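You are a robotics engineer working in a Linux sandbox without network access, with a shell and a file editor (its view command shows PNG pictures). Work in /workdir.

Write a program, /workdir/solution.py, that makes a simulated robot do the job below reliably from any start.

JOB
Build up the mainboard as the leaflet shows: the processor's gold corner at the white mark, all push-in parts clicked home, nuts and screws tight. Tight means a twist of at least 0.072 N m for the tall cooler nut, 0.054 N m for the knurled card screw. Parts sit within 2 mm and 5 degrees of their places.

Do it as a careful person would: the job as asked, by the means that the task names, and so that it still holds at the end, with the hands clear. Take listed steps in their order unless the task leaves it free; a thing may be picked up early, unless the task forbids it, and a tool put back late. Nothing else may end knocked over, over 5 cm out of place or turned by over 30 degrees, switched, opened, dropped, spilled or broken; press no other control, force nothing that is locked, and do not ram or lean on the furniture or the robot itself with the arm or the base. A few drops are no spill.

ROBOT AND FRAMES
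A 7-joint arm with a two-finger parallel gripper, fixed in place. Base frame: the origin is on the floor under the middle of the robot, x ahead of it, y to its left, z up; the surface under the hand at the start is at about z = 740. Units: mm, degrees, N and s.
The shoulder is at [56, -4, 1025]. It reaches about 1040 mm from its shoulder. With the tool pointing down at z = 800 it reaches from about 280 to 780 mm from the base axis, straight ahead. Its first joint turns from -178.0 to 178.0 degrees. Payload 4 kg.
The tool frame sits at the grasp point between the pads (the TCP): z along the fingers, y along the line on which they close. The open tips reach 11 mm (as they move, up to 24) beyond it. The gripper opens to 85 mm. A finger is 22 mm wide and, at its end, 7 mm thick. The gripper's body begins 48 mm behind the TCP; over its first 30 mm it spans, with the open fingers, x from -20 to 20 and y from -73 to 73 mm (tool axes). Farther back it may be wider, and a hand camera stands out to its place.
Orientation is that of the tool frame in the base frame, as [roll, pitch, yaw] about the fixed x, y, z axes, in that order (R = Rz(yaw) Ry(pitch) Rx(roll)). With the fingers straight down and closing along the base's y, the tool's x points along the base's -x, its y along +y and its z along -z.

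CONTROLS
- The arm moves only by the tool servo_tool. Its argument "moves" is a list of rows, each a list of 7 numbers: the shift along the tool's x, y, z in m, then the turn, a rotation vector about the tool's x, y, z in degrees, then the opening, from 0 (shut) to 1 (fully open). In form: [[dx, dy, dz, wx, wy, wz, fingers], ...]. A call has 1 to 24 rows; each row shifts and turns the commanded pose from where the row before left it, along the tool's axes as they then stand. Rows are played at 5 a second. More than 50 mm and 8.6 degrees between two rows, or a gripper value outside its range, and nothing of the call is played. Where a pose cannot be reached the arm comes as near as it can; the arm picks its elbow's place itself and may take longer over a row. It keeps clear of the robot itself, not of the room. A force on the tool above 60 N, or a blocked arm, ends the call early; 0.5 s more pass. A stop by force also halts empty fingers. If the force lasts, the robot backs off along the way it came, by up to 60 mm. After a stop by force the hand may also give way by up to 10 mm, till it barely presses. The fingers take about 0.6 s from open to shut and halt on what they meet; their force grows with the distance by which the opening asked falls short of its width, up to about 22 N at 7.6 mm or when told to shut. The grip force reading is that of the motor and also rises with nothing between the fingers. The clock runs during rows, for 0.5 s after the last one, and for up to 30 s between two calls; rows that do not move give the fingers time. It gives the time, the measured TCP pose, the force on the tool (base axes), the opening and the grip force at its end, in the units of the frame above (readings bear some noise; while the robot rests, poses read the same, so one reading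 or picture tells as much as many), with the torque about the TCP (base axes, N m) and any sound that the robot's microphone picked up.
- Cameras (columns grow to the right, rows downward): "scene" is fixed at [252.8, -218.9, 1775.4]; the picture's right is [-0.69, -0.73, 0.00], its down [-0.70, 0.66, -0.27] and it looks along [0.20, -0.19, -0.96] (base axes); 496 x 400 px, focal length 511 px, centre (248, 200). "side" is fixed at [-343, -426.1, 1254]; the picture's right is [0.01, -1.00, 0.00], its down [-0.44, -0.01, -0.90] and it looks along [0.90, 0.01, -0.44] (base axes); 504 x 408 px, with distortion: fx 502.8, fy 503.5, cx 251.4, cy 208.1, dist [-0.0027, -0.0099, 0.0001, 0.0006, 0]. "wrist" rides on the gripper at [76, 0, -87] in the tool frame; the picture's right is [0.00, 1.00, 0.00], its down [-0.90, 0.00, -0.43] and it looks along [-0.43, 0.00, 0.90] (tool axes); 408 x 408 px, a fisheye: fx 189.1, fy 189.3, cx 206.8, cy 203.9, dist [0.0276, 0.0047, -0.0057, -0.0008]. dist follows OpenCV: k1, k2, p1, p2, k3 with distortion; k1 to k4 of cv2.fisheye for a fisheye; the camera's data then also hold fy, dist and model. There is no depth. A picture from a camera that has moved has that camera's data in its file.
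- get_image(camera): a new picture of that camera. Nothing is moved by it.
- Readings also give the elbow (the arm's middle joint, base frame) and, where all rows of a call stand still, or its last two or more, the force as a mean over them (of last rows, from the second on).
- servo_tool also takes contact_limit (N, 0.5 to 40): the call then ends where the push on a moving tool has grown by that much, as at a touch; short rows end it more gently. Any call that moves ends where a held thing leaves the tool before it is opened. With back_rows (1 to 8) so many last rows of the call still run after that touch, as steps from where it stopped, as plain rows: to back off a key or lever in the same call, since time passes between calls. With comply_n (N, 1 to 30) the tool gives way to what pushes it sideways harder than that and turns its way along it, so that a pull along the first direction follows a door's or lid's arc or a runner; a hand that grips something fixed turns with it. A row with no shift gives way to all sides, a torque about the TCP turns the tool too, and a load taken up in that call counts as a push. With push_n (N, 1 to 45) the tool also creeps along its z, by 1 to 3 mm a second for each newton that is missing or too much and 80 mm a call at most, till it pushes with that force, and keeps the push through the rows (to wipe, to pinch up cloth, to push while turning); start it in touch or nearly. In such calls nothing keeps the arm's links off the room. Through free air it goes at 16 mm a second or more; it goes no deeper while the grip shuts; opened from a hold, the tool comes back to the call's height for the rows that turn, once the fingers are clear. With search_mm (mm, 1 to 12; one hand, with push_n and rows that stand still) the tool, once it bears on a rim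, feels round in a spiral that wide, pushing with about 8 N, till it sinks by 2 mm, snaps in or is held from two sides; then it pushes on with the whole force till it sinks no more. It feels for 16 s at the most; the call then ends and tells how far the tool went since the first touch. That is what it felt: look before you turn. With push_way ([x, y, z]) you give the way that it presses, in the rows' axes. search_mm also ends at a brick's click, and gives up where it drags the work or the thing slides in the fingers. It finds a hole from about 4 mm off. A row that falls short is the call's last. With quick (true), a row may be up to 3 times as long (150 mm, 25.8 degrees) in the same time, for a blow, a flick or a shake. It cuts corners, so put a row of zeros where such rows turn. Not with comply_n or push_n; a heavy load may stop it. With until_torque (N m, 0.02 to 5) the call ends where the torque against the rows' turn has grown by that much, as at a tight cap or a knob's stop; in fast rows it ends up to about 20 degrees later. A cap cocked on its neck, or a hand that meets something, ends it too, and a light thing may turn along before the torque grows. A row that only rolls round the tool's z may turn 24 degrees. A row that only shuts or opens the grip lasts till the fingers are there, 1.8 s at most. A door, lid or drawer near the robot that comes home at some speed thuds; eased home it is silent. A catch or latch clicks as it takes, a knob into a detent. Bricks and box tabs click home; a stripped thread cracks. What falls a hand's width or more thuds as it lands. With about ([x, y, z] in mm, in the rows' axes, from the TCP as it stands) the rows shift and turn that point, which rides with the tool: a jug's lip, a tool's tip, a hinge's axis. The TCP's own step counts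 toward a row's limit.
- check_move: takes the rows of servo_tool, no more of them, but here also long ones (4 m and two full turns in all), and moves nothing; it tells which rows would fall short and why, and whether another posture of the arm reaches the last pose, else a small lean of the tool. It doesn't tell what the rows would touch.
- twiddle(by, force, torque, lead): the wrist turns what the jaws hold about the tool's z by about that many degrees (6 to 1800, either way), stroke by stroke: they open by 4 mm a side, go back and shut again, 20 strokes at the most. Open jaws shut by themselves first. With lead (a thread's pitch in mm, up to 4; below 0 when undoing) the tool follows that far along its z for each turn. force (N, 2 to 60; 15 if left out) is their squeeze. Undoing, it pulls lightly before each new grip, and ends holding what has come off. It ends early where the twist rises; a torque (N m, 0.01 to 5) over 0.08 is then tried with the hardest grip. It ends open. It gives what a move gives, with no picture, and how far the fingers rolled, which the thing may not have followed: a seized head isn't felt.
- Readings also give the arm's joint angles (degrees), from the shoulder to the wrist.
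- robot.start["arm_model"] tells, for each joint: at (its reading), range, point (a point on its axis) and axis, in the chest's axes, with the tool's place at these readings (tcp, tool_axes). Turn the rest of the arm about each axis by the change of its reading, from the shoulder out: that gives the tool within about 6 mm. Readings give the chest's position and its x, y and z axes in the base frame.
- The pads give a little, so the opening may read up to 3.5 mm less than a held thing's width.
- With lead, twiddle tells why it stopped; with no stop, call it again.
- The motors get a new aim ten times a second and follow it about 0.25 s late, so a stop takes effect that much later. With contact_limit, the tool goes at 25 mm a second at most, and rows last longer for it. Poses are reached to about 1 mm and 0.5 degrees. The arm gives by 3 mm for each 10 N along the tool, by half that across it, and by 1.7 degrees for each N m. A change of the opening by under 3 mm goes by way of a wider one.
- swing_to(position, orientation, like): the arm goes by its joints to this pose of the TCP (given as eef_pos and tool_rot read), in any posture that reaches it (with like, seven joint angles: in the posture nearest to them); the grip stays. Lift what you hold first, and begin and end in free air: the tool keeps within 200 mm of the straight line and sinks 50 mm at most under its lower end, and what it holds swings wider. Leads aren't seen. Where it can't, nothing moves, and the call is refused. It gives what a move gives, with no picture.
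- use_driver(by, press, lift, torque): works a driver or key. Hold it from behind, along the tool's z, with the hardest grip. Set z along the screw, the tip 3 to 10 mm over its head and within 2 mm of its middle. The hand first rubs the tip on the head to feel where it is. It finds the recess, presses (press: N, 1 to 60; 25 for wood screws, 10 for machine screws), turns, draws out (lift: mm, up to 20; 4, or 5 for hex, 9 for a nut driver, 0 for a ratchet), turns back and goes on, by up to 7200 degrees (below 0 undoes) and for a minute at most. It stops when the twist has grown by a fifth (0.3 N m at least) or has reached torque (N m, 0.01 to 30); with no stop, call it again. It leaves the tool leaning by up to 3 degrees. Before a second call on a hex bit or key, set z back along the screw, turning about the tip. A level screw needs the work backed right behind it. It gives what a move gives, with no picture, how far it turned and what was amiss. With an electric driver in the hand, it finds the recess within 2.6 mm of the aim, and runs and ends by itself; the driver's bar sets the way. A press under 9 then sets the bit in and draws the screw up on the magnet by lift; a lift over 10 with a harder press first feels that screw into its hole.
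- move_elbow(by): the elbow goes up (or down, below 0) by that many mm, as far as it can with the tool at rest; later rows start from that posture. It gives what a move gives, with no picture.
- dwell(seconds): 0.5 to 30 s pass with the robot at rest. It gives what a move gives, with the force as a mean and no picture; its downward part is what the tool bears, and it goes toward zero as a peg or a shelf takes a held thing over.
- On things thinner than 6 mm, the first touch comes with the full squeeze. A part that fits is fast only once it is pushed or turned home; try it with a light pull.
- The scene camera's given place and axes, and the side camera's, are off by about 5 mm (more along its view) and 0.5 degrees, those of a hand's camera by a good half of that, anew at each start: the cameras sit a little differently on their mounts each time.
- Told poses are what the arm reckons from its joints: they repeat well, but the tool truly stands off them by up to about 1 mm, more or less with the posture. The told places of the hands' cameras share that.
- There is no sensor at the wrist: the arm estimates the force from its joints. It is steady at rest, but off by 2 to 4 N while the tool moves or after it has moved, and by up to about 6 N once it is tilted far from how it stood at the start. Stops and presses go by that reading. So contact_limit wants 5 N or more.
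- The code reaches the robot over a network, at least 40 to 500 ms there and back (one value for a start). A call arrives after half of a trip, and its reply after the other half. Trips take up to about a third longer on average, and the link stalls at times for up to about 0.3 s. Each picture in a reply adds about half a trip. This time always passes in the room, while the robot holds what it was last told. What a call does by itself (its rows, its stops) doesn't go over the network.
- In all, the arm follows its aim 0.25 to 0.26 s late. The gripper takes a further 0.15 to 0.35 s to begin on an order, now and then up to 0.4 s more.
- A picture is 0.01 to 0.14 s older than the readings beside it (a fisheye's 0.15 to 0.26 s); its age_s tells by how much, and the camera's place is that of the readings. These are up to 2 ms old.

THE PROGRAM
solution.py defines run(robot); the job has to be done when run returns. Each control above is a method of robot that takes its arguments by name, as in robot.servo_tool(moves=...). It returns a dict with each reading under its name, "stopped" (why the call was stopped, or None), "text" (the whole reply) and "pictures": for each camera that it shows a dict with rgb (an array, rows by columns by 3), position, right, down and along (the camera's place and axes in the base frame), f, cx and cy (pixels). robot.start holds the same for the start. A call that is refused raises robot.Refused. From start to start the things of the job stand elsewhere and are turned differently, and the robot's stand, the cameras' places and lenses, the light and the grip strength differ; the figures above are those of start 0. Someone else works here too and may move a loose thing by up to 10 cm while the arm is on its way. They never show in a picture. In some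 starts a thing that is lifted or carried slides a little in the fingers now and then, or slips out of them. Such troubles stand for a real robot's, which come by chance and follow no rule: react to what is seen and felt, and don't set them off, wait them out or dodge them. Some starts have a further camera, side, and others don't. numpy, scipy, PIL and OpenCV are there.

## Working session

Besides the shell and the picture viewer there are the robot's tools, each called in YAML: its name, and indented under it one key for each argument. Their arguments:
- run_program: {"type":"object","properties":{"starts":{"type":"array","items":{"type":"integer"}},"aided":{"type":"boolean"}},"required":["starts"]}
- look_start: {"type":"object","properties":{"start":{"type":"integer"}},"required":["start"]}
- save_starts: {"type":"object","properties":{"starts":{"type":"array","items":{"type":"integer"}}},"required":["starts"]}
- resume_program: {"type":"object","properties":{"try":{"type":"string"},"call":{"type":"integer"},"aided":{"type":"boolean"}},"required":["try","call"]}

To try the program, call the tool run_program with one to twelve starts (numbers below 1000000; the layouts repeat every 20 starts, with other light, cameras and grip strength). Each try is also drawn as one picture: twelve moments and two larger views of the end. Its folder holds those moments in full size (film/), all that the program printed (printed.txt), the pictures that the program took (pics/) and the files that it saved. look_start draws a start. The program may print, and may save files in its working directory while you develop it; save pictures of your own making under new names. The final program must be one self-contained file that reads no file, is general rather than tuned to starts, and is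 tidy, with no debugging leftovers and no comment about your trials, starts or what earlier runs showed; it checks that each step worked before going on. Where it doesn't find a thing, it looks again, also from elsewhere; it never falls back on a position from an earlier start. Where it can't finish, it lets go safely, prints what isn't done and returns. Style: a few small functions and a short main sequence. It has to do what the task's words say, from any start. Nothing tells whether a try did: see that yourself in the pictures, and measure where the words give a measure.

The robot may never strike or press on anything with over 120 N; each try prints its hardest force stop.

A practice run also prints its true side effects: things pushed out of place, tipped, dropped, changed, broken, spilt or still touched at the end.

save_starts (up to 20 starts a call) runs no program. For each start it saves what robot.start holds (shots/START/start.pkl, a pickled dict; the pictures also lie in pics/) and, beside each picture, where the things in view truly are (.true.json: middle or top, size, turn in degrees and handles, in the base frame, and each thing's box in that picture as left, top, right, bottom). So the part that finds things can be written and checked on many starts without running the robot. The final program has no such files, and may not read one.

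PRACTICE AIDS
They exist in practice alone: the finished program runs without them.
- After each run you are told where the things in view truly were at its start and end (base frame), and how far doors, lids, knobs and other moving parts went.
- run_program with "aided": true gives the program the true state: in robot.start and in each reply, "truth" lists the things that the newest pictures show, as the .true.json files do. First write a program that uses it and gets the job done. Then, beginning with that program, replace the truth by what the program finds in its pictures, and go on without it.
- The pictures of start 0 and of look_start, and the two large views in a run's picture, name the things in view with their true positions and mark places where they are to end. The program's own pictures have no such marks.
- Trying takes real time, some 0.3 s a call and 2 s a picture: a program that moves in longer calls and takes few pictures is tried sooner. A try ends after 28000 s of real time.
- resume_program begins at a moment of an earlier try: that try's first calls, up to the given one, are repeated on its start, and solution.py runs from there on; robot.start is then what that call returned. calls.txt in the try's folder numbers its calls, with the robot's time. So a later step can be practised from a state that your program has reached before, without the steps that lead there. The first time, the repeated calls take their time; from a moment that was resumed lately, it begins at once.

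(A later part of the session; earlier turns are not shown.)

```bash
cd /workdir; cat /sys/fs/cgroup/memory.events /sys/fs/cgroup/memory.max /sys/fs/cgroup/memory.peak 2>/dev/null; free -m; dmesg 2>/dev/null | tail -5; cat src/a_geometry.py src/b_shapes.py
```

```text
               total        used        free      shared  buff/cache   available
Mem:            3984         334        3541          13         334        3650
Swap:              0           0           0
"""Builds up the mainboard in the leaflet's order.

Every thing is described by a few boxes and rods. These shapes are found in the hand camera's pictures by colour,
fitted to the edges there, and used again to choose grasps that touch nothing else. Lengths are in mm, angles in
degrees, and a pose is a 4 x 4 matrix in the base frame.
"""
import itertools
import re
from dataclasses import dataclass
from functools import lru_cache

import cv2
import numpy as np
from scipy.optimize import linear_sum_assignment
from scipy.spatial.transform import Rotation

X, Y, Z = np.eye(3)
inv, norm = np.linalg.inv, np.linalg.norm
rng = np.random.default_rng(1)


class Trouble(Exception):
    """A step did not work out."""


# ---------------------------------------------------------------- geometry

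def pose(at=(0, 0, 0), turn=(0, 0, 0)):
    """A pose from a place and a rotation vector."""
    result = np.eye(4)
    result[:3, :3] = cv2.Rodrigues(np.radians(np.asarray(turn, float)))[0]
    result[:3, 3] = at
    return result


def spin(axis, angle):
    return pose(turn=np.asarray(axis) * angle)


def turn_of(frame):
    return Rotation.from_matrix(frame[:3, :3]).as_rotvec(degrees=True)


def yaw_of(frame):
    return np.degrees(np.arctan2(frame[1, 0], frame[0, 0]))


def carry(frame, points):
    return np.asarray(points) @ frame[:3, :3].T + frame[:3, 3]


def nudged(frame, shift, turn):
    """The pose shifted, and turned about its own origin, in base axes."""
    result = pose(turn=turn) @ frame
    result[:3, 3] = frame[:3, 3] + shift
    return result


def between(start, end, count):
    """Poses along the straight way from one to the other."""
    turn = turn_of(end @ inv(start))
    return [nudged(start, (end - start)[:3, 3] * share, turn * share) for share in np.linspace(0, 1, count)]


def unit(vectors):
    return vectors / (norm(vectors, axis=-1, keepdims=True) + 1e-12)


def box(paint, x0, x1, y0, y1, z0, z1):
    return paint, False, (min(x0, x1), min(y0, y1), z0), (max(x0, x1), max(y0, y1), z1)


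def slab(paint, x, y, length, width, z0, z1):
    return box(paint, x - length / 2, x + length / 2, y - width / 2, y + width / 2, z0, z1)


def rod(paint, x, y, diameter, z0, z1):
    return paint, True, *slab(paint, x, y, diameter, diameter, z0, z1)[2:]


class Shape:
    """Boxes and upright rods, each with its paint."""

    def __init__(self, *solids, step=1.5):
        paints, rods, low, high = zip(*solids)
        self.paint = np.array([list(PAINTS).index(name) for name in paints])
        self.rod, self.low, self.high, self.step = np.array(rods), np.array(low, float), np.array(high, float), step
        self.middle, self.half = (self.low + self.high) / 2, (self.high - self.low) / 2
        self.centre = (self.low.min(0) + self.high.max(0)) / 2
        self.radius = norm(self.high.max(0) - self.centre)
        angles = np.linspace(0, 2 * np.pi, 12, endpoint=False)
        ring = [(np.cos(a), np.sin(a), z) for a in angles for z in (-1, 1)]
        cube = list(itertools.product((-1, 1), repeat=3))
        self.corners = [m + h * (ring if r else cube) for m, h, r in zip(self.middle, self.half, self.rod)]
        self.hull = np.vstack(self.corners)
        self.marks = self.centre + self.radius / 2 * np.vstack([Z, -Z] if self.rod.all() else [X, Y, Z, -Z])

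    def depth(self, points):
        """How deep each point lies in each solid; below zero it is outside."""
        offset = points[:, None] - self.middle
        gap = self.half - abs(offset)
        radial = self.half[:, 0] - np.hypot(offset[..., 0], offset[..., 1])
        return np.minimum(gap[..., 2], np.where(self.rod, radial, gap[..., :2].min(-1)))

    def cast(self, eye, rays):
        """For each ray from the eye, the distance to the first solid and that solid's number."""
        rays = np.where(abs(rays) < 1e-7, 1e-7, rays).astype(np.float32)
        near, far = [], []
        for k in range(3):
            a, b = (np.outer(1 / rays[:, k], (side[:, k] - eye[k]).astype(np.float32)) for side in (self.low, self.high))
            near.append(np.minimum(a, b))
            far.append(np.maximum(a, b))
        enter, leave = np.maximum(near[0], near[1]), np.minimum(far[0], far[1])
        if self.rod.any():
            offset, flat = self.middle[self.rod, :2] - eye[:2], (rays[:, :2] ** 2).sum(1)[:, None]
            along = rays[:, :2] @ offset.T / flat
            chord = along ** 2 - ((offset ** 2).sum(1) - self.half[self.rod, 0] ** 2) / flat
            chord = np.sign(chord) * np.sqrt(abs(chord))
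            enter[:, self.rod], leave[:, self.rod] = along - chord, along + chord
        enter, leave = np.maximum(enter, near[2]), np.minimum(leave, far[2])
        enter[(enter > leave) | (enter < 0)] = np.inf
        return enter.min(1), enter.argmin(1)

    def spaced(self, half):
        count = max(1, round(2 * half / self.step))
        return ((np.arange(count) + 0.5) / count * 2 - 1) * half

    @lru_cache
    def rims(self):
        """Rows of point, tangent and solid's number along all edges that are not buried."""
        rows = []
        for n, (middle, half) in enumerate(zip(self.middle, self.half)):
            if self.rod[n]:
                for a, z in itertools.product(self.spaced(np.pi * half[0]) / half[0], (-1, 1)):
                    rows.append([*(middle + half * (np.cos(a), np.sin(a), z)), -np.sin(a), np.cos(a), 0, n])
                continue
            for k, a, b in itertools.product(range(3), (-1, 1), (-1, 1)):
                corner, tangent = middle + half * np.roll((0, a, b), k), np.eye(3)[k]
                rows += [[*(corner + s * tangent), *tangent, n] for s in self.spaced(half[k]) if half[k] > 0.7]
        rows = np.array(rows)
        return rows[self.depth(rows[:, :3]).max(1) < 0.01]

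    def edges(self, eye):
        """The rims, and the rods' outlines as seen from the eye."""
        rows = [self.rims()]
        for n in np.flatnonzero(self.rod & (self.half[:, 2] > 0.7)):
            offset, radius = eye - self.middle[n], self.half[n, 0]
            opening = np.arccos(min(1, radius / (norm(offset[:2]) + 1e-9)))
            for a in np.arctan2(offset[1], offset[0]) + np.array([-opening, opening]):
                rows.append([[*(self.middle[n] + (radius * np.cos(a), radius * np.sin(a), z)), *Z, n]
                             for z in self.spaced(self.half[n, 2])])
        return np.vstack(rows)

    @lru_cache
    def skin(self):
        """Points spread evenly over the open surface, their normals, their paints and the surface's area."""
        faces = self.half.prod(1, keepdims=True) / self.half * 8
        face = rng.choice(faces.size, 3000, p=faces.ravel() / faces.sum())
        solid, axis = face // 3, np.eye(3)[face % 3]
        normal = axis * rng.choice((-1, 1), (len(face), 1))
        spot = rng.uniform(-1, 1, normal.shape) * (1 - axis) + normal
        mantle = self.rod[solid] & (axis[:, 2] == 0)
        spot[mantle, :2] = normal[mantle, :2] = unit(spot[mantle, :2])
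        points = self.middle[solid] + spot * self.half[solid]
        bare = self.depth(points + 0.02 * normal).max(1) < 0
        bare &= ~self.rod[solid] | (norm(spot[:, :2], axis=1) < 1.001)
        return points[bare], normal[bare], self.paint[solid][bare], faces.sum() * bare.mean()


@dataclass(eq=False)
class Thing:
    """A shape somewhere; its pose is None while its place is not known.

    The state of a part is 'home' (untouched on the tray or rack), 'loose', 'lost' (it may have fallen) or 'seated'.
    `views` are the pictures that its pose was taken from, `mark` tells how well it suits them, and `missed` holds the
    grasps that failed to lift it."""
    name: str
    shape: Shape
    pose: np.ndarray = None
    kind: object = None
    state: str = ''
    views: list = ()
    mark: float = 0
    missed: tuple = ()

    def centre(self):
        return carry(self.pose, self.shape.centre)

    def at(self, frame):
        return Thing(self.name, self.shape, frame, self.kind)


class Obstacles:
    """The solids of some things, rods taken for boxes."""

    def __init__(self, things):
        self.middle = np.vstack([carry(thing.pose, thing.shape.middle) for thing in things])
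        self.half = np.vstack([thing.shape.half for thing in things])
        self.owner = np.repeat(things, [len(thing.shape.half) for thing in things])
        self.axes = np.vstack([np.tile(thing.pose[:3, :3].T, (len(thing.shape.half), 1, 1)) for thing in things])

    def gaps(self, thing, way=np.zeros(3), enough=25.0):
        """How far a thing stays from each solid while it moves along `way`; below zero they overlap."""
        turn, sweep, half = self.axes @ thing.pose[:3, :3], self.axes @ way / 2, thing.shape.half
        offset = self.axes @ (carry(thing.pose, thing.shape.middle) + way / 2 - self.middle[:, None]).transpose(0, 2, 1)
        apart = (abs(offset) - (self.half + abs(sweep))[..., None] - abs(turn) @ half.T).max(1)
        n, m = np.nonzero(apart < enough)
        sides = np.concatenate([turn.transpose(0, 2, 1), sweep[:, None]], 1)[n]
        crossed = [np.cross(sides, axis) for axis in np.eye(3)] + [np.cross(sides[:, :3], sides[:, 3:])]
        axes = unit(np.concatenate([sides, *crossed], 1))
        spans = abs(axes) @ self.half[n, :, None] + abs(axes @ turn[n]) @ half[m, :, None] + abs(axes @ sweep[n, :, None])
        beyond = np.where(norm(axes, axis=2) > 0.99, (abs(axes @ offset[n, :, m, None]) - spans)[..., 0], -np.inf)
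        apart[n, m] = np.maximum(apart[n, m], beyond.max(1))
        return np.minimum(apart.min(1), enough)

    def room(self, thing, way=np.zeros(3), enough=25.0):
        return self.gaps(thing, way, enough).min()


def cast(things, eye, rays):
    """For each ray the distance to what it meets first, and that solid's paint (-1 for nothing)."""
    distance, paint = np.full(len(rays), np.inf), np.full(len(rays), -1)
    for thing in things:
        offset = thing.centre() - eye
        near = np.flatnonzero(offset @ offset - np.maximum(rays @ offset, 0) ** 2 < thing.shape.radius ** 2)
        if len(near):
            reach, solid = thing.shape.cast(carry(inv(thing.pose), eye), rays[near] @ thing.pose[:3, :3])
            first = reach < distance[near]
            distance[near[first]], paint[near[first]] = reach[first], thing.shape.paint[solid[first]]
    return distance, paint


# ---------------------------------------------------------------- what the things look like

# Each paint under white light: in shadow, as it mostly looks, at its brightest, and its scatter.
PAINTS = {
    'any': ((0, 0, 0), (110, 105, 95), (330, 330, 330), 30),
    'print': ((0, 0, 0), (110, 108, 108), (300, 300, 300), 6),
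    'wood': ((70, 55, 39), (140, 113, 81), (190, 156, 114), 4),
    'white': ((60, 58, 52), (180, 180, 177), (270, 270, 270), 4),
    'metal': ((55, 55, 53), (170, 172, 178), (290, 290, 295), 5),
    'chrome': ((25, 28, 22), (85, 72, 55), (170, 170, 175), 11),
    'fins': ((35, 28, 22), (96, 95, 95), (200, 208, 220), 5),
    'black': ((0, 0, 0), (37, 36, 36), (85, 85, 88), 4),
    'gloss': ((8, 5, 2), (48, 42, 37), (100, 97, 95), 6),
    'board': ((8, 16, 11), (53, 80, 63), (85, 120, 97), 4),
    'green': ((18, 40, 24), (49, 98, 66), (82, 140, 102), 5),
    'blue': ((4, 12, 35), (42, 62, 112), (95, 125, 195), 7),
    'red': ((60, 10, 8), (140, 51, 50), (190, 90, 88), 6),
    'gold': ((80, 60, 15), (172, 137, 55), (245, 250, 185), 11),
    'brass': ((45, 22, 0), (98, 71, 24), (200, 168, 95), 7),
    'cream': ((45, 43, 32), (118, 114, 96), (195, 195, 180), 6),
}
PCB = 10.6
SOCKET, STUDS, SCREW_HOLES = (52, 28), ((-4, 28), (108, 28)), ((-115.5, 138), (-54.7, 138))


def corners(paint, x, y, length, width, arms, wall, z0, z1):
    """Four angle pieces round a seat."""
    solids = []
    for a, b in itertools.product((-1, 1), repeat=2):
        u, v = x + a * length / 2, y + b * width / 2
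        solids += [box(paint, u, u + a * wall, v + b * wall, v - b * arms[1], z0, z1),
                   box(paint, u, u - a * arms[0], v, v + b * wall, z0, z1)]
    return solids


def slot(paint, x, y, length, width, gap, z0, z1):
    """Two walls with a gap that runs along the longer side."""
    if length > width:
        return [box(paint, x - length / 2, x + length / 2, y + s * gap / 2, y + s * width / 2, z0, z1) for s in (-1, 1)]
    return [box(paint, x + s * gap / 2, x + s * length / 2, y - width / 2, y + width / 2, z0, z1) for s in (-1, 1)]


FLOOR = Shape(slab('print', 0, 0, 6000, 6000, -10, 0), step=1000)
LEAFLET = Shape(box('print', -210, 210, 0, 2, 0, 300), box('print', -214, 214, 2, 130, -4, 300), step=6)
BOARD = Shape(
    slab('board', 0, 0, 244, 244, 9, PCB), slab('print', 0, 0, 234, 234, 3, 9),
    box('metal', -137.2, 137.2, -133.5, 149.2, 0, 3),
    box('print', -133, -126, 131, 145, 3, 77), box('print', -41, -34, 131, 145, 3, 77),
    box('metal', -133, -34, 129.5, 147, 77, 83.5), *[rod('black', x, y, 4, 83.5, 83.6) for x, y in SCREW_HOLES],
    box('print', -5.5, 8, 104, 123.5, PCB, 37), box('blue', 14.5, 44, 104, 123.5, PCB, 22.5),
    box('print', 51, 65, 104, 123.5, PCB, 24.5), box('print', 70.5, 92.5, 104, 123.5, PCB, 38.5),
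    box('print', 100, 114, 104, 123.5, PCB, 44),
    slab('black', -108.6, 67.5, 7.5, 26, PCB, 21.6), slab('black', -47.8, 37.5, 7.5, 90, PCB, 21.6),
    slab('white', -88.4, 37.4, 8.5, 85, PCB, 21.6), slab('white', -68.1, 37.4, 8.5, 85, PCB, 21.6),
    slab('black', -92, -21, 16, 14, PCB, 12), slab('black', -76, -62, 26.5, 26.5, PCB, 12.6),
    *corners('white', -76, -62, 35.6, 35.6, (7, 7), 2.6, PCB, 17),
    slab('black', *SOCKET, 38, 38, PCB, 15), slab('gold', *SOCKET, 32.5, 32.5, 15, 15.2),
    *corners('black', *SOCKET, 38.2, 38.2, (8, 8), 3, PCB, 18),
    box('print', 19.5, 36, -5, 11.5, PCB, PCB + 0.05),
    slab('black', 52, 80, 68, 12, PCB, 12.6), *corners('white', 52, 80, 70.6, 14.6, (11, 7.3), 2.6, PCB, 16),
    *[rod('gold', x, y, 9.4, PCB, 22) for x, y in STUDS], *[rod('metal', x, y, 4, 22, 34) for x, y in STUDS],
    *[slab('black', 45, y, 140, 7.4, PCB, 17) for y in (-32, -52, -72)],
    *[slab('blue', 45, y, 128, 7.4, PCB, 18.5) for y in (-42, -62, -82)],
    *[slab('white', x, y, 6, 7.4, PCB, 25) for y in (-42, -62, -82) for x in (-22, 112)],
    rod('black', -98, -104, 15, PCB, 15), rod('metal', -98, -104, 6, 15, 15.2),
    slab('black', -109.5, -104, 2.5, 16, PCB, 18), slab('black', -86.5, -104, 2.5, 16, PCB, 18),
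    rod('white', -48, -104, 17.7, PCB, 17.5), slab('cream', 66, -111, 52, 9, PCB, 25),
    slab('red', -8, -112, 14, 5, PCB, 18), slab('red', 12, -112, 14, 5, PCB, 18),
    *[rod('any', x, y, 6, PCB, 17.7) for x, y in [(16 + 13 * n, 64) for n in range(7)] + [
        (-14, 70), (-14, 58), (-20, -8), (-30, -20), (112, -6), (-114, -34), (-114, -46)]],
    step=3)
TRAY = Shape(slab('white', 0, 0, 160, 135, 0, 13.5), slab('white', 45, 37.5, 26, 26, 13.5, 21), rod('white', -35, 45, 12, 13.5, 21),
             *[rod('black', x, 3.5, 4, 13.5, 13.6) for x in (-55, -10)],
             *[rod('black', x, -40.5, 10.5, 13.5, 13.6) for x in (-55, -10)], step=3)
RACK_BASE = slab('white', 0, 0, 160, 96, 0, 8), *[slab('white', x, y, 29, 10, 8, 15) for x in (-55, 55) for y in (-32, 0, 32)]
RACK = Shape(*RACK_BASE, step=3)
FULL_RACK = Shape(*RACK_BASE, *[slab('green', 0, y, 133, 1.4, 11, 38) for y in (-32, 0, 32)],
                  *[slab('black', 0, y, 120, 3.6, 19, 32) for y in (-32, 0, 32)], step=3)
POSTS = ((-20, 59.7), (-20, -13), (30, 59.7), (30, -73))
STAND = Shape(slab('white', 0, 0, 104, 184, 0, 8), *[slab('white', x, y, 12.2, 8, 8, 20) for x, y in POSTS],
              *[slab('white', x + s * 3.6, y, 5, 8, 20, 31.5) for x, y in POSTS for s in (-1, 1)], step=2)

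PROCESSOR = Shape(slab('green', 0, 0, 37.5, 37.5, 0, 1.6), slab('metal', 0, 0, 30, 30, 1.6, 4.8),
                  slab('gold', -11.7, -11.7, 5.5, 5.5, 4.8, 4.9))
CELL = Shape(rod('metal', 0, 0, 20, 0, 3.2), step=1)
BEEPER = Shape(rod('gloss', 0, 0, 12, 0, 14.4), rod('black', 0, 0, 12, 14.4, 14.5), rod('metal', 0, 0, 2.5, 14.5, 14.7), step=1)
REGULATOR_SINK = Shape(slab('blue', 0, 0, 70, 14, 0, 22))
CHIPSET_SINK = Shape(slab('brass', 0, 0, 35, 35, 0, 16.5))
MEMORY = Shape(slab('green', 0, 0, 133, 1.4, 3, 30), slab('gold', 0, 0, 133, 1.4, 0, 3),
               *[slab('black', x, 0, 11, 3.6, 11, 24) for x in np.linspace(-54.6, 54.6, 8)],
               box('white', 22, 58, -2, -1.8, 13, 23))
PROCESSOR_SINK = Shape(slab('fins', 0, 0, 76, 52, 0, 30), slab('metal', 0, 0, 132, 15.4, 3, 4.8),
                       *[rod('black', x, 0, 5, 4.8, 4.9) for x in (-56, 56)],
                       *corners('black', 0, 0, 50.8, 50.8, (9, 9), 2.1, 30, 34))
NUT = Shape(rod('metal', 0, 0, 15.7, 37.8, 37.9), rod('chrome', 0, 0, 15.7, 26, 37.8), rod('chrome', 0, 0, 10, 0, 26), step=1)
FAN = Shape(slab('black', 0, 0, 49.4, 49.4, 0, 14), rod('white', 0, 0, 15.2, 14, 14.1),
            *[rod('metal', x, y, 6, 14, 15) for x in (-20, 20) for y in (-20, 20)])
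SCREW = Shape(rod('gloss', 0, 0, 12.8, 10, 22), rod('gloss', 0, 0, 8.3, 7, 10), rod('gloss', 0, 0, 3.3, 0, 7), step=1)
BRACKET = (box('chrome', 0, 1, -3, 15, 9.5, 73.5), box('metal', 1, 19.3, -3, 15, 72.5, 73.5),
           rod('wood', 11, 6, 5.8, 73.5, 73.55))
NETWORK_CARD = Shape(box('green', -87.5, 0, -0.8, 0.8, 10, 64.5), box('gold', -69, -49, -0.8, 0.8, 0, 5.2),
                     box('green', -69, -49, -0.8, 0.8, 5.2, 10), *BRACKET, box('metal', -20, 0, 0.8, 13, 29.3, 45.4),
                     box('black', -44, -34, 0.8, 6.5, 28, 47.5), box('black', -66, -50, 0.8, 2, 28, 44.7), step=2)
GRAPHICS_CARD = Shape(box('red', -147.5, 0, -0.8, 0.8, 10, 64.5), box('gold', -131.5, -46.5, -0.8, 0.8, 0, 5.2),
                      box('red', -131.5, -46.5, -0.8, 0.8, 5.2, 10), *BRACKET,
                      box('black', -147.3, -81.7, 0.8, 12, 14, 63), box('blue', -14, 0, 0.8, 11.5, 24.7, 54), step=2)

CAMERA = np.array([76, 0, -87])
PADS = Shape(*[box('black', -10.8, 10.8, s * 42.6, s * 49.7, -26.4, 10.8) for s in (-1, 1)], step=1)


def tip(width):
    """How far the finger tips reach beyond the TCP at an opening."""
    return np.sqrt(57.5 ** 2 - (width / 2 - 5.7) ** 2) - 33


@lru_cache
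def hand(width):
    """The gripper at an opening, with its camera and the wrist."""
    end, half = tip(width), width / 2
    solids = [box('black', -38, 38, -42, 42, -138, -78), box('black', -20, 20, -42, 42, -78, -64),
              box('black', 55, 100, -22, 22, -135, -88),
              box('white', -48, 100, -48, 48, -185, -135), box('white', -52, 52, -52, 52, -350, -185)]
    for s in (-1, 1):
        solids += [box('black', -11, 11, s * half, s * (half + 7.5), end - 37.5, end),
                   box('black', -8, 8, s * (half + 7.5), s * (half + 14), end - 38, end - 9),
                   box('black', -14, 14, s * (half + 1), s * (half + 32), end - 58, end - 38),
                   box('black', -20, 20, s * (half / 2 + 2), s * (half + 14), -64, end - 52),
                   box('black', -14, 14, s * half, s * (63 + half / 4), -96, end - 58)]
    return Shape(*solids)
```

```bash
cd /workdir; cat src/b_with_kinds.py src/c_vision.py
```

```text
# ---------------------------------------------------------------- how the things are held, and where they go

@dataclass(eq=False)
class Grasp:
    """The tool's pose in the part's frame, the width between the pads, and how much less it is liked than the best."""
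    tool: np.ndarray
    width: float
    cost: float

    def like(self, other):
        return norm((self.tool - other.tool)[:3, 3]) < 12 and abs(self.tool[:3, 1] @ other.tool[:3, 1]) > 0.9


def pinches(top, width, bites, yaws=(0,), tilts=(0, 12, 24, 36, 48), side=(0, 0, 0), cost=0, shifts=(0,), centring=1):
    """Grasps whose pads reach `bites` deep past the point `top` or beside it, from above or from a side."""
    grasps = []
    for yaw, tilt, camera, bite, shift in itertools.product(yaws, {*tilts, *np.negative(tilts)}, (0, 180), bites, shifts):
        angle = np.radians(tilt)
        tips = pose((centring * 11 * np.cos(angle) * np.clip(tilt / 45, -1, 1), 0, bite - 11 * abs(np.sin(angle))), tilt * Y)
        tool = pose(top, side) @ spin(Z, yaw) @ pose(shift * X, 180 * Y) @ tips @ pose(-tip(width) * Z, camera * Z)
        grasps.append(Grasp(tool, width, cost + abs(tilt) / 20 + bites.index(bite) * 0.7 + abs(shift) / 12))
    return grasps


def across(x, y0, y1, z0, z1, bites, cost=0, shifts=(0,), rolls=(0,)):
    """Grasps of a lying card by two edges or by something on it, from either face and also aslant."""
    grasps = []
    for (y, side), roll in itertools.product(((y1, -90), (y0, 90)), {*rolls, *np.negative(rolls)}):
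        span, rise = (z1 - z0) * np.cos(np.radians(roll)), (z1 - z0) * abs(np.sin(np.radians(roll)))
        top = carry(pose((x, y, (z0 + z1) / 2), (side + roll) * X), -rise / 2 * Z)
        grasps += pinches(top, span, bites, (0,), (0, 20, 40, 60), (side + roll) * X, cost + abs(roll) / 3, shifts)
    return grasps


def lying(z, width):
    """Grasps of a lying rod that move it as it lies."""
    return pinches((0, width / 2, z), width, (width - 1.5, width - 3.5), (90,), (0, 15, 30), ON_FACE, 1)


def any_side(shape):
    """Grasps of a block whichever side is up; those over an edge serve to tip it onto the next side."""
    grasps = []
    for turn in CUBE_TURNS:
        frame, (length, width, height) = pose(shape.middle[0]) @ turn, abs(turn[:3, :3].T @ shape.half[0]) * 2
        bite = min(min(length, height) * 1.41 - 12.5, 14)
        if width < 78 and bite > 0:
            grasps.append(Grasp(frame @ pose((length / 2, 0, height / 2), 225 * Y) @ pose((bite - tip(width)) * Z), width, 4))
        if width < 78 and turn[2, 2] < 0.5:
            grasps += [Grasp(frame @ grasp.tool, width, grasp.cost + 3)
                       for grasp in pinches((0, 0, height / 2), width, (np.clip(height - 4, 3, 12),), tilts=(0, 20))]
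    return grasps


@dataclass
class Kind:
    """What is known about one kind of thing.

    seats: its places on the board, as x, y, z, yaw. repeat: the turn after which it looks the same. depths: the heights
    over its seat at which it is still clear of it, and at which it has surely entered. stances: how it may lie, the usual
    way first. homes: its places on the tray or rack. click: the push that latches it. middle: the x at which a finger
    presses on it. twist: the torque that makes it tight."""
    name: str
    shape: Shape
    grasps: list = ()
    seats: list = ()
    repeat: float = 360
    depths: tuple = (0, 0)
    stances: tuple = ((0, 0, 0),)
    homes: tuple = ('', ())
    click: float = 0
    middle: float = 0
    twist: float = 0

    def __post_init__(self):
        """Grasps that put the part right in front of the camera are liked less."""
        crowding = [max(self.shape.depth(carry(grasp.tool, [CAMERA])).max() + 45, 0) for grasp in self.grasps]
        self.grasps = [Grasp(grasp.tool, grasp.width, grasp.cost + close / 6) for grasp, close in zip(self.grasps, crowding)]


CUBE_TURNS = [pose(turn=turn) for turn in Rotation.create_group('O').as_rotvec(degrees=True)]
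ROUND, QUARTERS = tuple(np.arange(0, 180, 22.5)), (0, 90)
UPRIGHT, ON_BACK, ON_FACE, ON_HEAD, ON_END = (0, 0, 0), (90, 0, 0), (-90, 0, 0), (180, 0, 0), (0, -90, 0)
SLANTS, STEEP = (0, 12, 24), (0, 15, 30, 45, 60)
BRACKET_GRASPS = across(6, -3, 15, 9.5, 73.5, (14, 8), 4) + pinches((10, 6, 73.5), 18, (6,), cost=8)
FURNITURE = [Kind('tray', TRAY), Kind('rack', FULL_RACK, repeat=180), Kind('stand', STAND)]
PARTS = [
    Kind('processor', PROCESSOR,
         pinches((0, 0, 4.8), 30, (2.8,), QUARTERS, (0,)) + pinches((0, 0, 1.6), 37.5, (1.3,), QUARTERS, (0,), cost=3),
         [(*SOCKET, 16.2, 0)], 360, (2, 1.2), homes=('tray', [(45, 37.5, 21)])),
    Kind('beeper', BEEPER,
         pinches((0, 0, 14.5), 12, (7, 5), ROUND) + pinches((0, 0, 14.5), 12, (14,), ROUND, (45,), centring=-0.28) + lying(7, 12)
         + pinches((0, 0, 0), 12, (14,), ROUND, (45,), ON_HEAD, centring=-0.28) + pinches((0, 0, 0), 12, (7,), ROUND, (0,), ON_HEAD),
         [(-48, -104, 12.6, 0)], 22.5, (5, 3), (UPRIGHT, ON_BACK, ON_HEAD), click=10),
    Kind('coin cell', CELL, pinches((0, 0, 3.2), 20, (3.8, 2.7), ROUND, (0,)),
         [(-98, -104, 15.2, 0)], 22.5, (3, 1.5), homes=('tray', [(-35, 45, 21)]), click=10),
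    Kind('regulator sink', REGULATOR_SINK, pinches((0, 0, 22), 14, (13, 9), shifts=(0, -18, 18)) + any_side(REGULATOR_SINK),
         [(52, 80, 12.8, 0)], 180, (3.5, 2), (UPRIGHT, ON_BACK), click=12),
    Kind('chipset sink', CHIPSET_SINK,
         pinches((0, 0, 16.5), 35, (11, 7), QUARTERS, (0, 12, 24, 36, 48, 60), shifts=(0, -12, 12)) + any_side(CHIPSET_SINK),
         [(-76, -62, 13.2, 0)], 180, (4, 2.2), (UPRIGHT, ON_BACK, ON_END), click=12),
    Kind('memory card', MEMORY, pinches((0, 0, 30), 3.6, (14, 11), shifts=(0, -31, 31)) + across(0, -0.7, 0.7, 0, 30, (2.2,), 3),
         [(45, y, 12, 0) for y in (-42, -62, -82)], 360, (13, 5.3), (ON_BACK, ON_FACE, UPRIGHT),
         ('rack', [(0, y, 8) for y in (-32, 0, 32)]), click=24),
    Kind('processor sink', PROCESSOR_SINK, pinches((0, 0, 30), 52, (18, 12)) + any_side(PROCESSOR_SINK),
         [(*SOCKET, 21.2, 0)], 180, (10, 4), (UPRIGHT, ON_BACK, ON_FACE)),
    Kind('nut', NUT,
         pinches((0, 0, 37.9), 15.7, (8.5, 6), ROUND) + pinches((0, 0, 37.9), 15.7, (18,), ROUND, (45,), centring=-0.1) + lying(31, 15.7)
         + pinches((0, 0, 0), 10, (10,), ROUND, (0, 45), ON_HEAD, 1),
         [(x, y, 26, 0) for x, y in STUDS], 22.5, (8, 6.5), (UPRIGHT, ON_BACK, ON_HEAD),
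         ('tray', [(x, -40.5, 4) for x in (-55, -10)]), twist=0.072),
    Kind('fan', FAN, pinches((0, 0, 14), 49.4, (9, 6), QUARTERS) + any_side(FAN),
         [(*SOCKET, 51.2, 0)], 90, (4, 2), (UPRIGHT, ON_BACK, ON_FACE, ON_END, (0, 90, 0)), click=12),
    Kind('network card', NETWORK_CARD,
         pinches((-55, 0, 64.5), 1.6, (12, 8), tilts=STEEP, shifts=(0, -20, 15, 30)) + BRACKET_GRASPS
         + pinches((-87.5, 0, 45), 1.6, (12,), side=ON_END, cost=4) + across(-34, -0.8, 0.8, 10, 64.5, (6, 2.8), 0, (0, 20, -48), SLANTS)
         + across(-59, -0.8, 0.8, 0, 64.5, (6, 3), 1, rolls=SLANTS) + across(-13, 0.8, 13, 29.3, 45.4, (10,), 1),
         [(-108.6, 126.5, 11.5, 90)], 360, (10, 6), ((90, -2.3, 0), (-88.6, -16, 0), UPRIGHT), click=24, middle=-59),
    Kind('graphics card', GRAPHICS_CARD,
         pinches((-68, 0, 64.5), 1.6, (12, 8), tilts=STEEP, shifts=(0, 23, 43)) + BRACKET_GRASPS
         + pinches((-95, 5.6, 63), 12.8, (14, 8), tilts=STEEP, cost=0.5, shifts=(0, -20, -40))
         + across(-75, -0.8, 0.8, 0, 64.5, (6, 3), 0, (0, 18, -22, -45), SLANTS)
         + across(-33, -0.8, 0.8, 10, 64.5, (6, 3), 3, (0, 18, -110), SLANTS) + across(-95, 0.8, 12, 14, 63, (9,), 0, (0, -20, -40)),
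         [(-47.8, 126.5, 11.5, 90)], 360, (10, 6), ((90, -1.3, 0), (-90, -1.8, 0), UPRIGHT), click=24, middle=-89),
    Kind('screw', SCREW,
         pinches((0, 0, 22), 12.8, (10, 7), ROUND) + pinches((0, 0, 22), 12.8, (17.5,), ROUND, (45,), centring=-0.24) + lying(16, 12.8)
         + pinches((0, 0, 22), 12.8, (10,), ROUND, (3,), cost=2)
         + pinches((0, 0, 10), 12.8, (11,), ROUND, (45,), ON_HEAD, centring=0.3) + pinches((0, 0, 10), 12.8, (9,), ROUND, (0,), ON_HEAD),
         [(x, y, 78, 0) for x, y in SCREW_HOLES], 22.5, (7, 6), (UPRIGHT, ON_BACK, ON_HEAD),
         ('tray', [(x, 3.5, 6.5) for x in (-55, -10)]), twist=0.054)]
PART = {kind.name: kind for kind in PARTS}


# ---------------------------------------------------------------- pictures

@lru_cache
def paint_odds():
    """For each colour code and paint, the log odds that this paint shows that colour, against just anything."""
    colours, table = np.indices((64, 64, 64), np.float32).reshape(3, -1).T * 4 + 2, []
    for dark, usual, bright, scatter in PAINTS.values():
        offset, density = colours - np.float32(usual), 0
        for way in np.float32([dark, bright]) - np.float32(usual):
            along = np.maximum(offset @ way / (way @ way), 0)
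            aside = ((offset - along[:, None] * way) ** 2).sum(1) / scatter ** 2
            density = np.maximum(density, 1 / (1 + 1.5 * along ** 2) ** 3 / (1 + aside / 4) ** 3 * (along > 0))
        table.append((density + 1e-12) / density.sum())
    table[0] = (2 * table[0] + table[1] + np.mean(table, axis=0)) / 4
    table[1] = np.max(table[3:], axis=0)
    return np.log(0.1 + 0.9 * np.array(table).T / table[0][:, None]).astype(np.float32)


def colour_code(colours):
    return (colours.clip(0, 255).astype(np.int32) // 4) @ np.int32([4096, 64, 1])


def sample(image, pixels):
    pixels = pixels.astype(np.float32)
    return cv2.remap(image, pixels[..., 0], pixels[..., 1], cv2.INTER_CUBIC, borderMode=cv2.BORDER_REPLICATE)


class Lens:
    """The hand camera's fisheye lens, and the part of its picture that the gripper's body leaves free."""

    def __init__(self, picture):
        self.size, self.focal, self.middle = picture['rgb'].shape[1], (picture['f'], picture['fy']), (picture['cx'], picture['cy'])
        angles = np.linspace(0.01, 1.2, 100)
        radii = angles * np.polyval([*picture['dist'][::-1], 1], angles ** 2)
        self.scale = np.polyfit(np.cos(angles), radii / np.sin(angles), 4).tolist()
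        pixels = np.indices(picture['rgb'].shape[:2])[::-1].reshape(2, -1).T
        self.free = self.shows(pixels)
        flat = (pixels[self.free] - self.middle) / self.focal
        angle = np.interp(norm(flat, axis=1), radii, angles)
        self.rays = np.c_[unit(flat) * np.sin(angle)[:, None], np.cos(angle)]

    def pixels(self, x, y, z):
        """The column and the row that show a point in the camera's frame."""
        distance = np.sqrt(x * x + y * y + z * z)
        cosine, scale = z / distance, self.scale[0]
        for factor in self.scale[1:]:
            scale = scale * cosine + factor
        scale = scale / (distance * (z > 0) + 1e-3)
        return x * scale * self.focal[0] + self.middle[0], y * scale * self.focal[1] + self.middle[1]

    def shows(self, pixels):
        inside = ((pixels > 3) & (pixels < (self.size - 4, 0.76 * self.size))).all(-1)
        return inside & (norm(pixels - self.middle, axis=-1) < 0.5 * self.size)

    def index(self, column, row):
        column, row = ((value + 0.5).clip(0, self.size - 1).astype(np.int32) for value in (column, row))
        return row * self.size + column


class View:
    """A picture of the hand camera, with the camera's pose and the hand as it then stood."""

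    def __init__(self, picture, hand, lens, mount, gain):
        self.rgb, self.hand, self.lens, self.told = picture['rgb'], hand, lens, pose(picture['position'])
        left, _, right = np.linalg.svd(np.array([picture['right'], picture['down'], picture['along']]).T)
        self.told[:3, :3] = left @ right
        self.correct(mount, gain)

    def correct(self, mount, gain):
        """Applies what is known about the camera's true place and about the light."""
        self.pose = self.told @ mount
        self.eye, self.layers, self.scene, self.image = self.pose[:3, 3], {}, None, self.rgb * np.float32(gain)
        self.image[self.rgb.min(2) > 235] = 240
        self.code = colour_code(self.image).ravel()

    def local(self, points):
        return np.moveaxis((points - self.eye) @ self.pose[:3, :3], -1, 0)

    def project(self, points):
        return np.stack(self.lens.pixels(*self.local(points)), -1)

    def index(self, points):
        return self.lens.index(*self.lens.pixels(*self.local(points)))

    def shows(self, point):
        return self.lens.free[self.index(point)] and self.index(point) not in self.layer(self.hand)[0]

    def layer(self, thing):
        """The pixels that a thing covers, with their distances and paints."""
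        key = thing.shape, thing.pose.tobytes()
        if key not in self.layers:
            distance, paint = cast([thing], self.eye, self.lens.rays @ self.pose[:3, :3].T)
            met = paint >= 0
            self.layers[key] = np.flatnonzero(self.lens.free)[met], np.float32(distance[met]), np.int8(paint[met])
        return self.layers[key]

    def render(self, things):
        """For each pixel the distance and the paint that these things would give; what the hand hides is at distance 0."""
        scene = [(thing.shape, thing.pose.tobytes()) for thing in things]
        if scene != self.scene:
            self.scene, self.depth, self.paint = scene, self.lens.free * np.float32(1e4), np.zeros(len(self.code), np.int8)
            self.depth[self.layer(self.hand)[0]] = 0
            for where, distance, paints in map(self.layer, things):
                first = distance < self.depth[where]
                self.depth[where[first]], self.paint[where[first]] = distance[first], paints[first]
        return self.depth, self.paint

    def meets(self, thing, others, rays):
        """For each ray the distance to what it meets first and its paint."""
        (depth, paint), (distance, own), where = self.render(others), cast([thing], self.eye, rays), self.index(self.eye + rays)
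        front = distance < np.where(thing.shape is PADS, 1e4, depth[where] + distance / 100)
        return np.where(front, distance, depth[where]), np.where(front, own, paint[where])

    def evidence(self, paints, things):
        """For each pixel the distance to these things, and how much better each paint would account for its colour.

        Blurred rims count neither way."""
        depth, paint = self.render(things)
        square, near = paint.reshape(self.rgb.shape[:2]).astype(np.uint8), np.ones((3, 3), np.uint8)
        rim = (cv2.dilate(square, near) != cv2.erode(square, near)).ravel()
        odds = paint_odds()[self.code[:, None], paints] - paint_odds()[self.code, paint][:, None]
        odds[rim] = np.minimum(odds[rim], 0) + 0.2 * np.maximum(odds[rim], 0)
        beside = cv2.dilate(odds.reshape(*square.shape, -1), near).reshape(odds.shape)
        return depth, np.maximum(odds, np.clip(beside - 2, -1.5, 0))


def white_balance(views, things):
    """The gains that give the table its usual colour."""
    wood = np.vstack([view.rgb.reshape(-1, 3)[view.render(things)[1] == list(PAINTS).index('wood')] for view in views])
    return PAINTS['wood'][1] / np.median(wood, axis=0)


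# ---------------------------------------------------------------- finding shapes by colour

class Finder:
    """Rates poses of a shape by how much better the views are explained with it than without."""

    def __init__(self, shape, views, others):
        self.shape, self.paints = shape, np.unique(shape.paint)
        self.views = [(view, *view.evidence(self.paints, others)) for view in views]

    def rate(self, poses, count=600):
        """For each pose the gain in log odds times the area that shows it, and the area that it covers."""
        points, normals, paints, area = self.shape.skin()
        points, normals = np.float32(np.c_[points, np.ones(len(points))][:count].T), np.float32(normals[:count].T)
        paints, heights = np.int32(self.paints.searchsorted(paints[:count])), (points[:3] * normals).sum(0)
        gain, cover, sight = np.zeros(len(poses)), np.zeros(len(poses)), np.full(len(poses), 400.0 ** -2)
        centres = poses[:, :3, :3] @ self.shape.centre + poses[:, :3, 3]
        for view, depth, odds in self.views:
            squares = ((centres - view.eye) ** 2).sum(1)
            near = view.lens.free[view.index(centres)] | (squares < 9 * self.shape.radius ** 2)
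            local = np.float32(inv(view.pose)[:3] @ poses[near])
            x, y, z = (local[:, k] @ points for k in range(3))
            facing = -np.einsum('ni,nij->nj', local[:, :, 3], local[:, :, :3]) @ normals - heights
            distance, where = np.sqrt(x * x + y * y + z * z), view.lens.index(*view.lens.pixels(x, y, z))
            behind = depth.take(where)
            weight = np.maximum(facing, 0) / (distance * distance * distance) * (distance < behind + 4)
            gain[near] += (weight * odds.take(where * len(self.paints) + paints)).mean(1) * area
            cover[near] += weight.mean(1) * area
            sight[near] += (behind > 0).mean(1) / squares[near]
        return gain / sight, cover / sight

    def guesses(self, spots, stances, rise=0, count=6000):
        """Poses in any of the stances and any yaw, mostly at spots where the shape's first paint is unexplained."""
        votes, seen = np.zeros(len(spots)), np.zeros(len(spots))
        for view, depth, odds in self.views:
            where = view.index(spots)
            shown = norm(spots - view.eye, axis=1) < depth[where] + 10
            votes += shown * odds[where, self.paints.searchsorted(self.shape.paint[0])]
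            seen += shown
        chance = np.clip(votes / (seen + 0.5), 0, 1) ** 2 + 1e-6
        cells = np.unique(spots[:, :2] // (2 * self.shape.radius) @ (1000, 1), return_inverse=True)[1]
        chance /= np.bincount(cells, chance)[cells] + 0.02 * np.bincount(cells)[cells]
        poses = np.array(stances)[rng.integers(len(stances), size=count)]
        poses[:, :3, :3] = Rotation.from_euler('z', rng.uniform(0, 2 * np.pi, (count, 1))).as_matrix() @ poses[:, :3, :3]
        anchors = self.shape.middle[0] + self.shape.half[0] * rng.uniform(-0.8, 0.8, (count, 3))
        places = spots[rng.choice(len(spots), count, p=chance / chance.sum())] - np.einsum('nij,nj->ni', poses[:, :3, :3], anchors)
        poses[:, :2, 3] = places[:, :2]
        poses[:, 2, 3] += (places - poses[:, :3, 3])[:, 2].clip(0, rise)
        return poses

    def distinct(self, poses, count, crowd):
        """The first poses, leaving out those that are much like an earlier one or lie where a crowd of them does."""
        marks = (poses[:, :3, :3] @ self.shape.marks.T + poses[:, :3, 3:]).reshape(len(poses), -1)
        centres, near = (poses[:, :3, :3] @ self.shape.centre + poses[:, :3, 3])[:, :2], np.zeros(len(poses))
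        left, kept = np.arange(len(poses)), []
        while len(left) and len(kept) < count:
            kept.append(left[0])
            near[left] += norm(centres[left] - centres[left[0]], axis=1) < self.shape.radius + 3
            alike = abs(marks[left] - marks[left[0]]).max(1) < 3 + self.shape.radius / 6
            left = left[~alike & (near[left] < crowd)]
        return poses[kept]

    def shaken(self, poses, freedom, count=24):
        """For each pose itself and some random variants; one that is free to tilt also moves along its own axes."""
        moves = rng.normal(size=(len(poses), count, 2, 3)) * freedom.reshape(2, 3) * (rng.random((len(poses), count, 2, 3)) < 0.4)
        moves[:, 0] = 0
        if freedom[3]:
            moves[:, ::2] = moves[:, ::2] @ poses[:, None, :3, :3].transpose(0, 1, 3, 2)
        pivots = self.shape.middle[0] + self.shape.half[0] * rng.integers(-1, 2, (len(poses), count, 3))
        tried = np.repeat(poses[:, None], count, 1)
        turns = Rotation.from_rotvec(moves[:, :, 1].reshape(-1, 3), degrees=True).as_matrix().reshape(-1, count, 3, 3)
        tried[..., :3, :3] = turns @ tried[..., :3, :3]
        tried[..., :3, 3] += moves[:, :, 0] + np.einsum('nkij,nkj->nki', (poses[:, None] - tried)[..., :3, :3], pivots)
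        return tried

    def improved(self, poses, freedom, share):
        """For each pose the best of its variants, which lie closer and are rated finer as `share` goes from 0 to 1."""
        tried = self.shaken(poses, np.array(freedom) * 0.12 ** share)
        gains = self.rate(tried.reshape(-1, 4, 4), int(100 + 400 * share ** 2))[0].reshape(len(poses), -1)
        return tried[np.arange(len(poses)), gains.argmax(1)][np.argsort(-gains.max(1))]

    def climb(self, poses, freedom, rounds=10, keep=4):
        """Improves the best of many poses, keeping ever fewer; the best come first."""
        poses = poses[np.argsort(-self.rate(poses, 100)[0])]
        for share in np.linspace(0, 1, rounds):
            count = round(60 * (keep / 60) ** share)
            poses = self.improved(self.distinct(poses, count, count * self.shape.radius / 200), freedom, share)
        return poses


# ---------------------------------------------------------------- fitting shapes to edges

@dataclass
class Edges:
    """Points on a thing's edges in one view, with the edges that the picture shows across each of them."""
    points: np.ndarray
    solid: np.ndarray
    slope: np.ndarray
    offsets: np.ndarray
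    strength: np.ndarray

    def match(self, moved, blur):
        """What is left to the likeliest edge after a move in pixels, and how much that counts."""
        left = self.offsets - moved[:, None]
        weight = self.strength / (1 + (left / blur) ** 2) ** 2
        best = np.arange(len(left)), weight.argmax(1)
        return left[best], weight[best]

    def slopes(self, about):
        """Pixels across the edge for each mm of shift and each degree of turn about a point."""
        return np.c_[self.slope, np.radians(np.cross(self.points - about, self.slope))]


def find_edges(view, thing, others, reach):
    """Searches the picture across the thing's visible edges, up to `reach` pixels either way."""
    rows = thing.shape.edges(carry(inv(thing.pose), view.eye))
    points, solid = carry(thing.pose, rows[:, :3]), rows[:, 6].astype(int)
    rays, distance = unit(points - view.eye), norm(points - view.eye, axis=1)
    sideways = np.cross(rays, rows[:, 3:6] @ thing.pose[:3, :3].T)
    seen = view.lens.free[view.index(points)] & (norm(sideways, axis=1) > 0.25)
    seen[seen] = view.meets(thing, others, rays[seen])[0] > distance[seen] - 0.4
    points, solid, rays, sideways, distance = (a[seen] for a in (points, solid, rays, unit(sideways), distance))
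    (near, before), (far, after) = (view.meets(thing, others, unit(rays + s * sideways / view.lens.focal[0])) for s in (-0.8, 0.8))
    seen = (before != after) | (abs(near - far) > 0.04 * distance)
    points, solid, rays, sideways, paints = (a[seen] for a in (points, solid, rays, sideways, np.c_[before, after]))
    pixels = view.project(points)
    motion = np.stack([view.project(points + 0.01 * axis) - pixels for axis in np.eye(3)], 2) / 0.01
    along = unit(np.einsum('nij,nj->ni', motion, np.cross(sideways, rays)))
    across = along[:, ::-1] * (1, -1)
    across *= np.sign(np.einsum('ni,nij,nj->n', across, motion, sideways))[:, None]
    steps = np.arange(-reach - 1.5, reach + 1.6, 0.5)
    lines = pixels[:, None] + steps[:, None] * across[:, None]
    colours = np.zeros((*lines.shape[:2], 3), np.float32)
    if len(lines):
        colours = sum(sample(view.image, lines + s * along[:, None]) for s in (-1, 0, 1)) / 3
    rise = norm(colours[:, 3:-1] - colours[:, 1:-3], axis=2)
    left, top, right = rise[:, :-2], rise[:, 1:-1], rise[:, 2:]
    offsets = steps[3:-3] + 0.25 * (left - right) / np.minimum(left - 2 * top + right, -1e-6)
    fits = [0.3 + 0.7 / (1 + 0.6 * np.exp(-paint_odds()[colour_code(side), paint[:, None]]))
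            for side, paint in zip((colours[:, :-6], colours[:, 6:]), paints.T)]
    strength = ((top >= left) & (top > right)) * top ** 2 / (top ** 2 + 10 ** 2) * fits[0] * fits[1]
    return Edges(points, solid, np.einsum('ni,nij->nj', across, motion), offsets, strength)


def solve(edges, slopes, stiffness, drift, reach):
    """The change of some unknowns that best brings the edges onto those of the picture, against a spring."""
    change, every = np.zeros(len(drift)), np.vstack(slopes)
    for blur in np.geomspace(max(reach * 0.7, 0.7), 0.7, 10):
        left, weight = (np.concatenate(a) for a in zip(*(e.match(s @ change, blur) for e, s in zip(edges, slopes))))
        weighted = every.T * weight / blur ** 2
        change += np.linalg.solve(weighted @ every + stiffness, weighted @ left - stiffness @ (drift + change))
    return change, weight


def agreement(thing, views, others):
    """How well the thing's edges, as it lies, match those in the views: from 0 to 1."""
    weights = np.concatenate([find_edges(view, thing, others, 1.5).match(np.zeros(1), 0.7)[1] for view in views])
    return weights.sum() / (len(weights) + 5)


def fit(thing, views, others, slack, reaches=(5, 2.5, 1.5), axes=np.eye(3)):
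    """Moves the thing onto its edges in the views and tells how well they agree, from 0 to 1.

    `slack` is how far it is expected to be off: along and about the given axes."""
    both = np.kron(np.eye(2), axes)
    stiffness, drift = both @ np.diag(1 / np.square(slack)) @ both.T, np.zeros(6)
    for reach in reaches:
        edges, centre = [find_edges(view, thing, others, reach) for view in views], thing.centre()
        if sum(len(e.points) for e in edges) < 10:
            return 0.0
        change, weight = solve(edges, [e.slopes(centre) for e in edges], stiffness, drift, reach)
        thing.pose = pose(centre + change[:3], change[3:]) @ pose(-centre) @ thing.pose
        drift += change
    return weight.mean()
```

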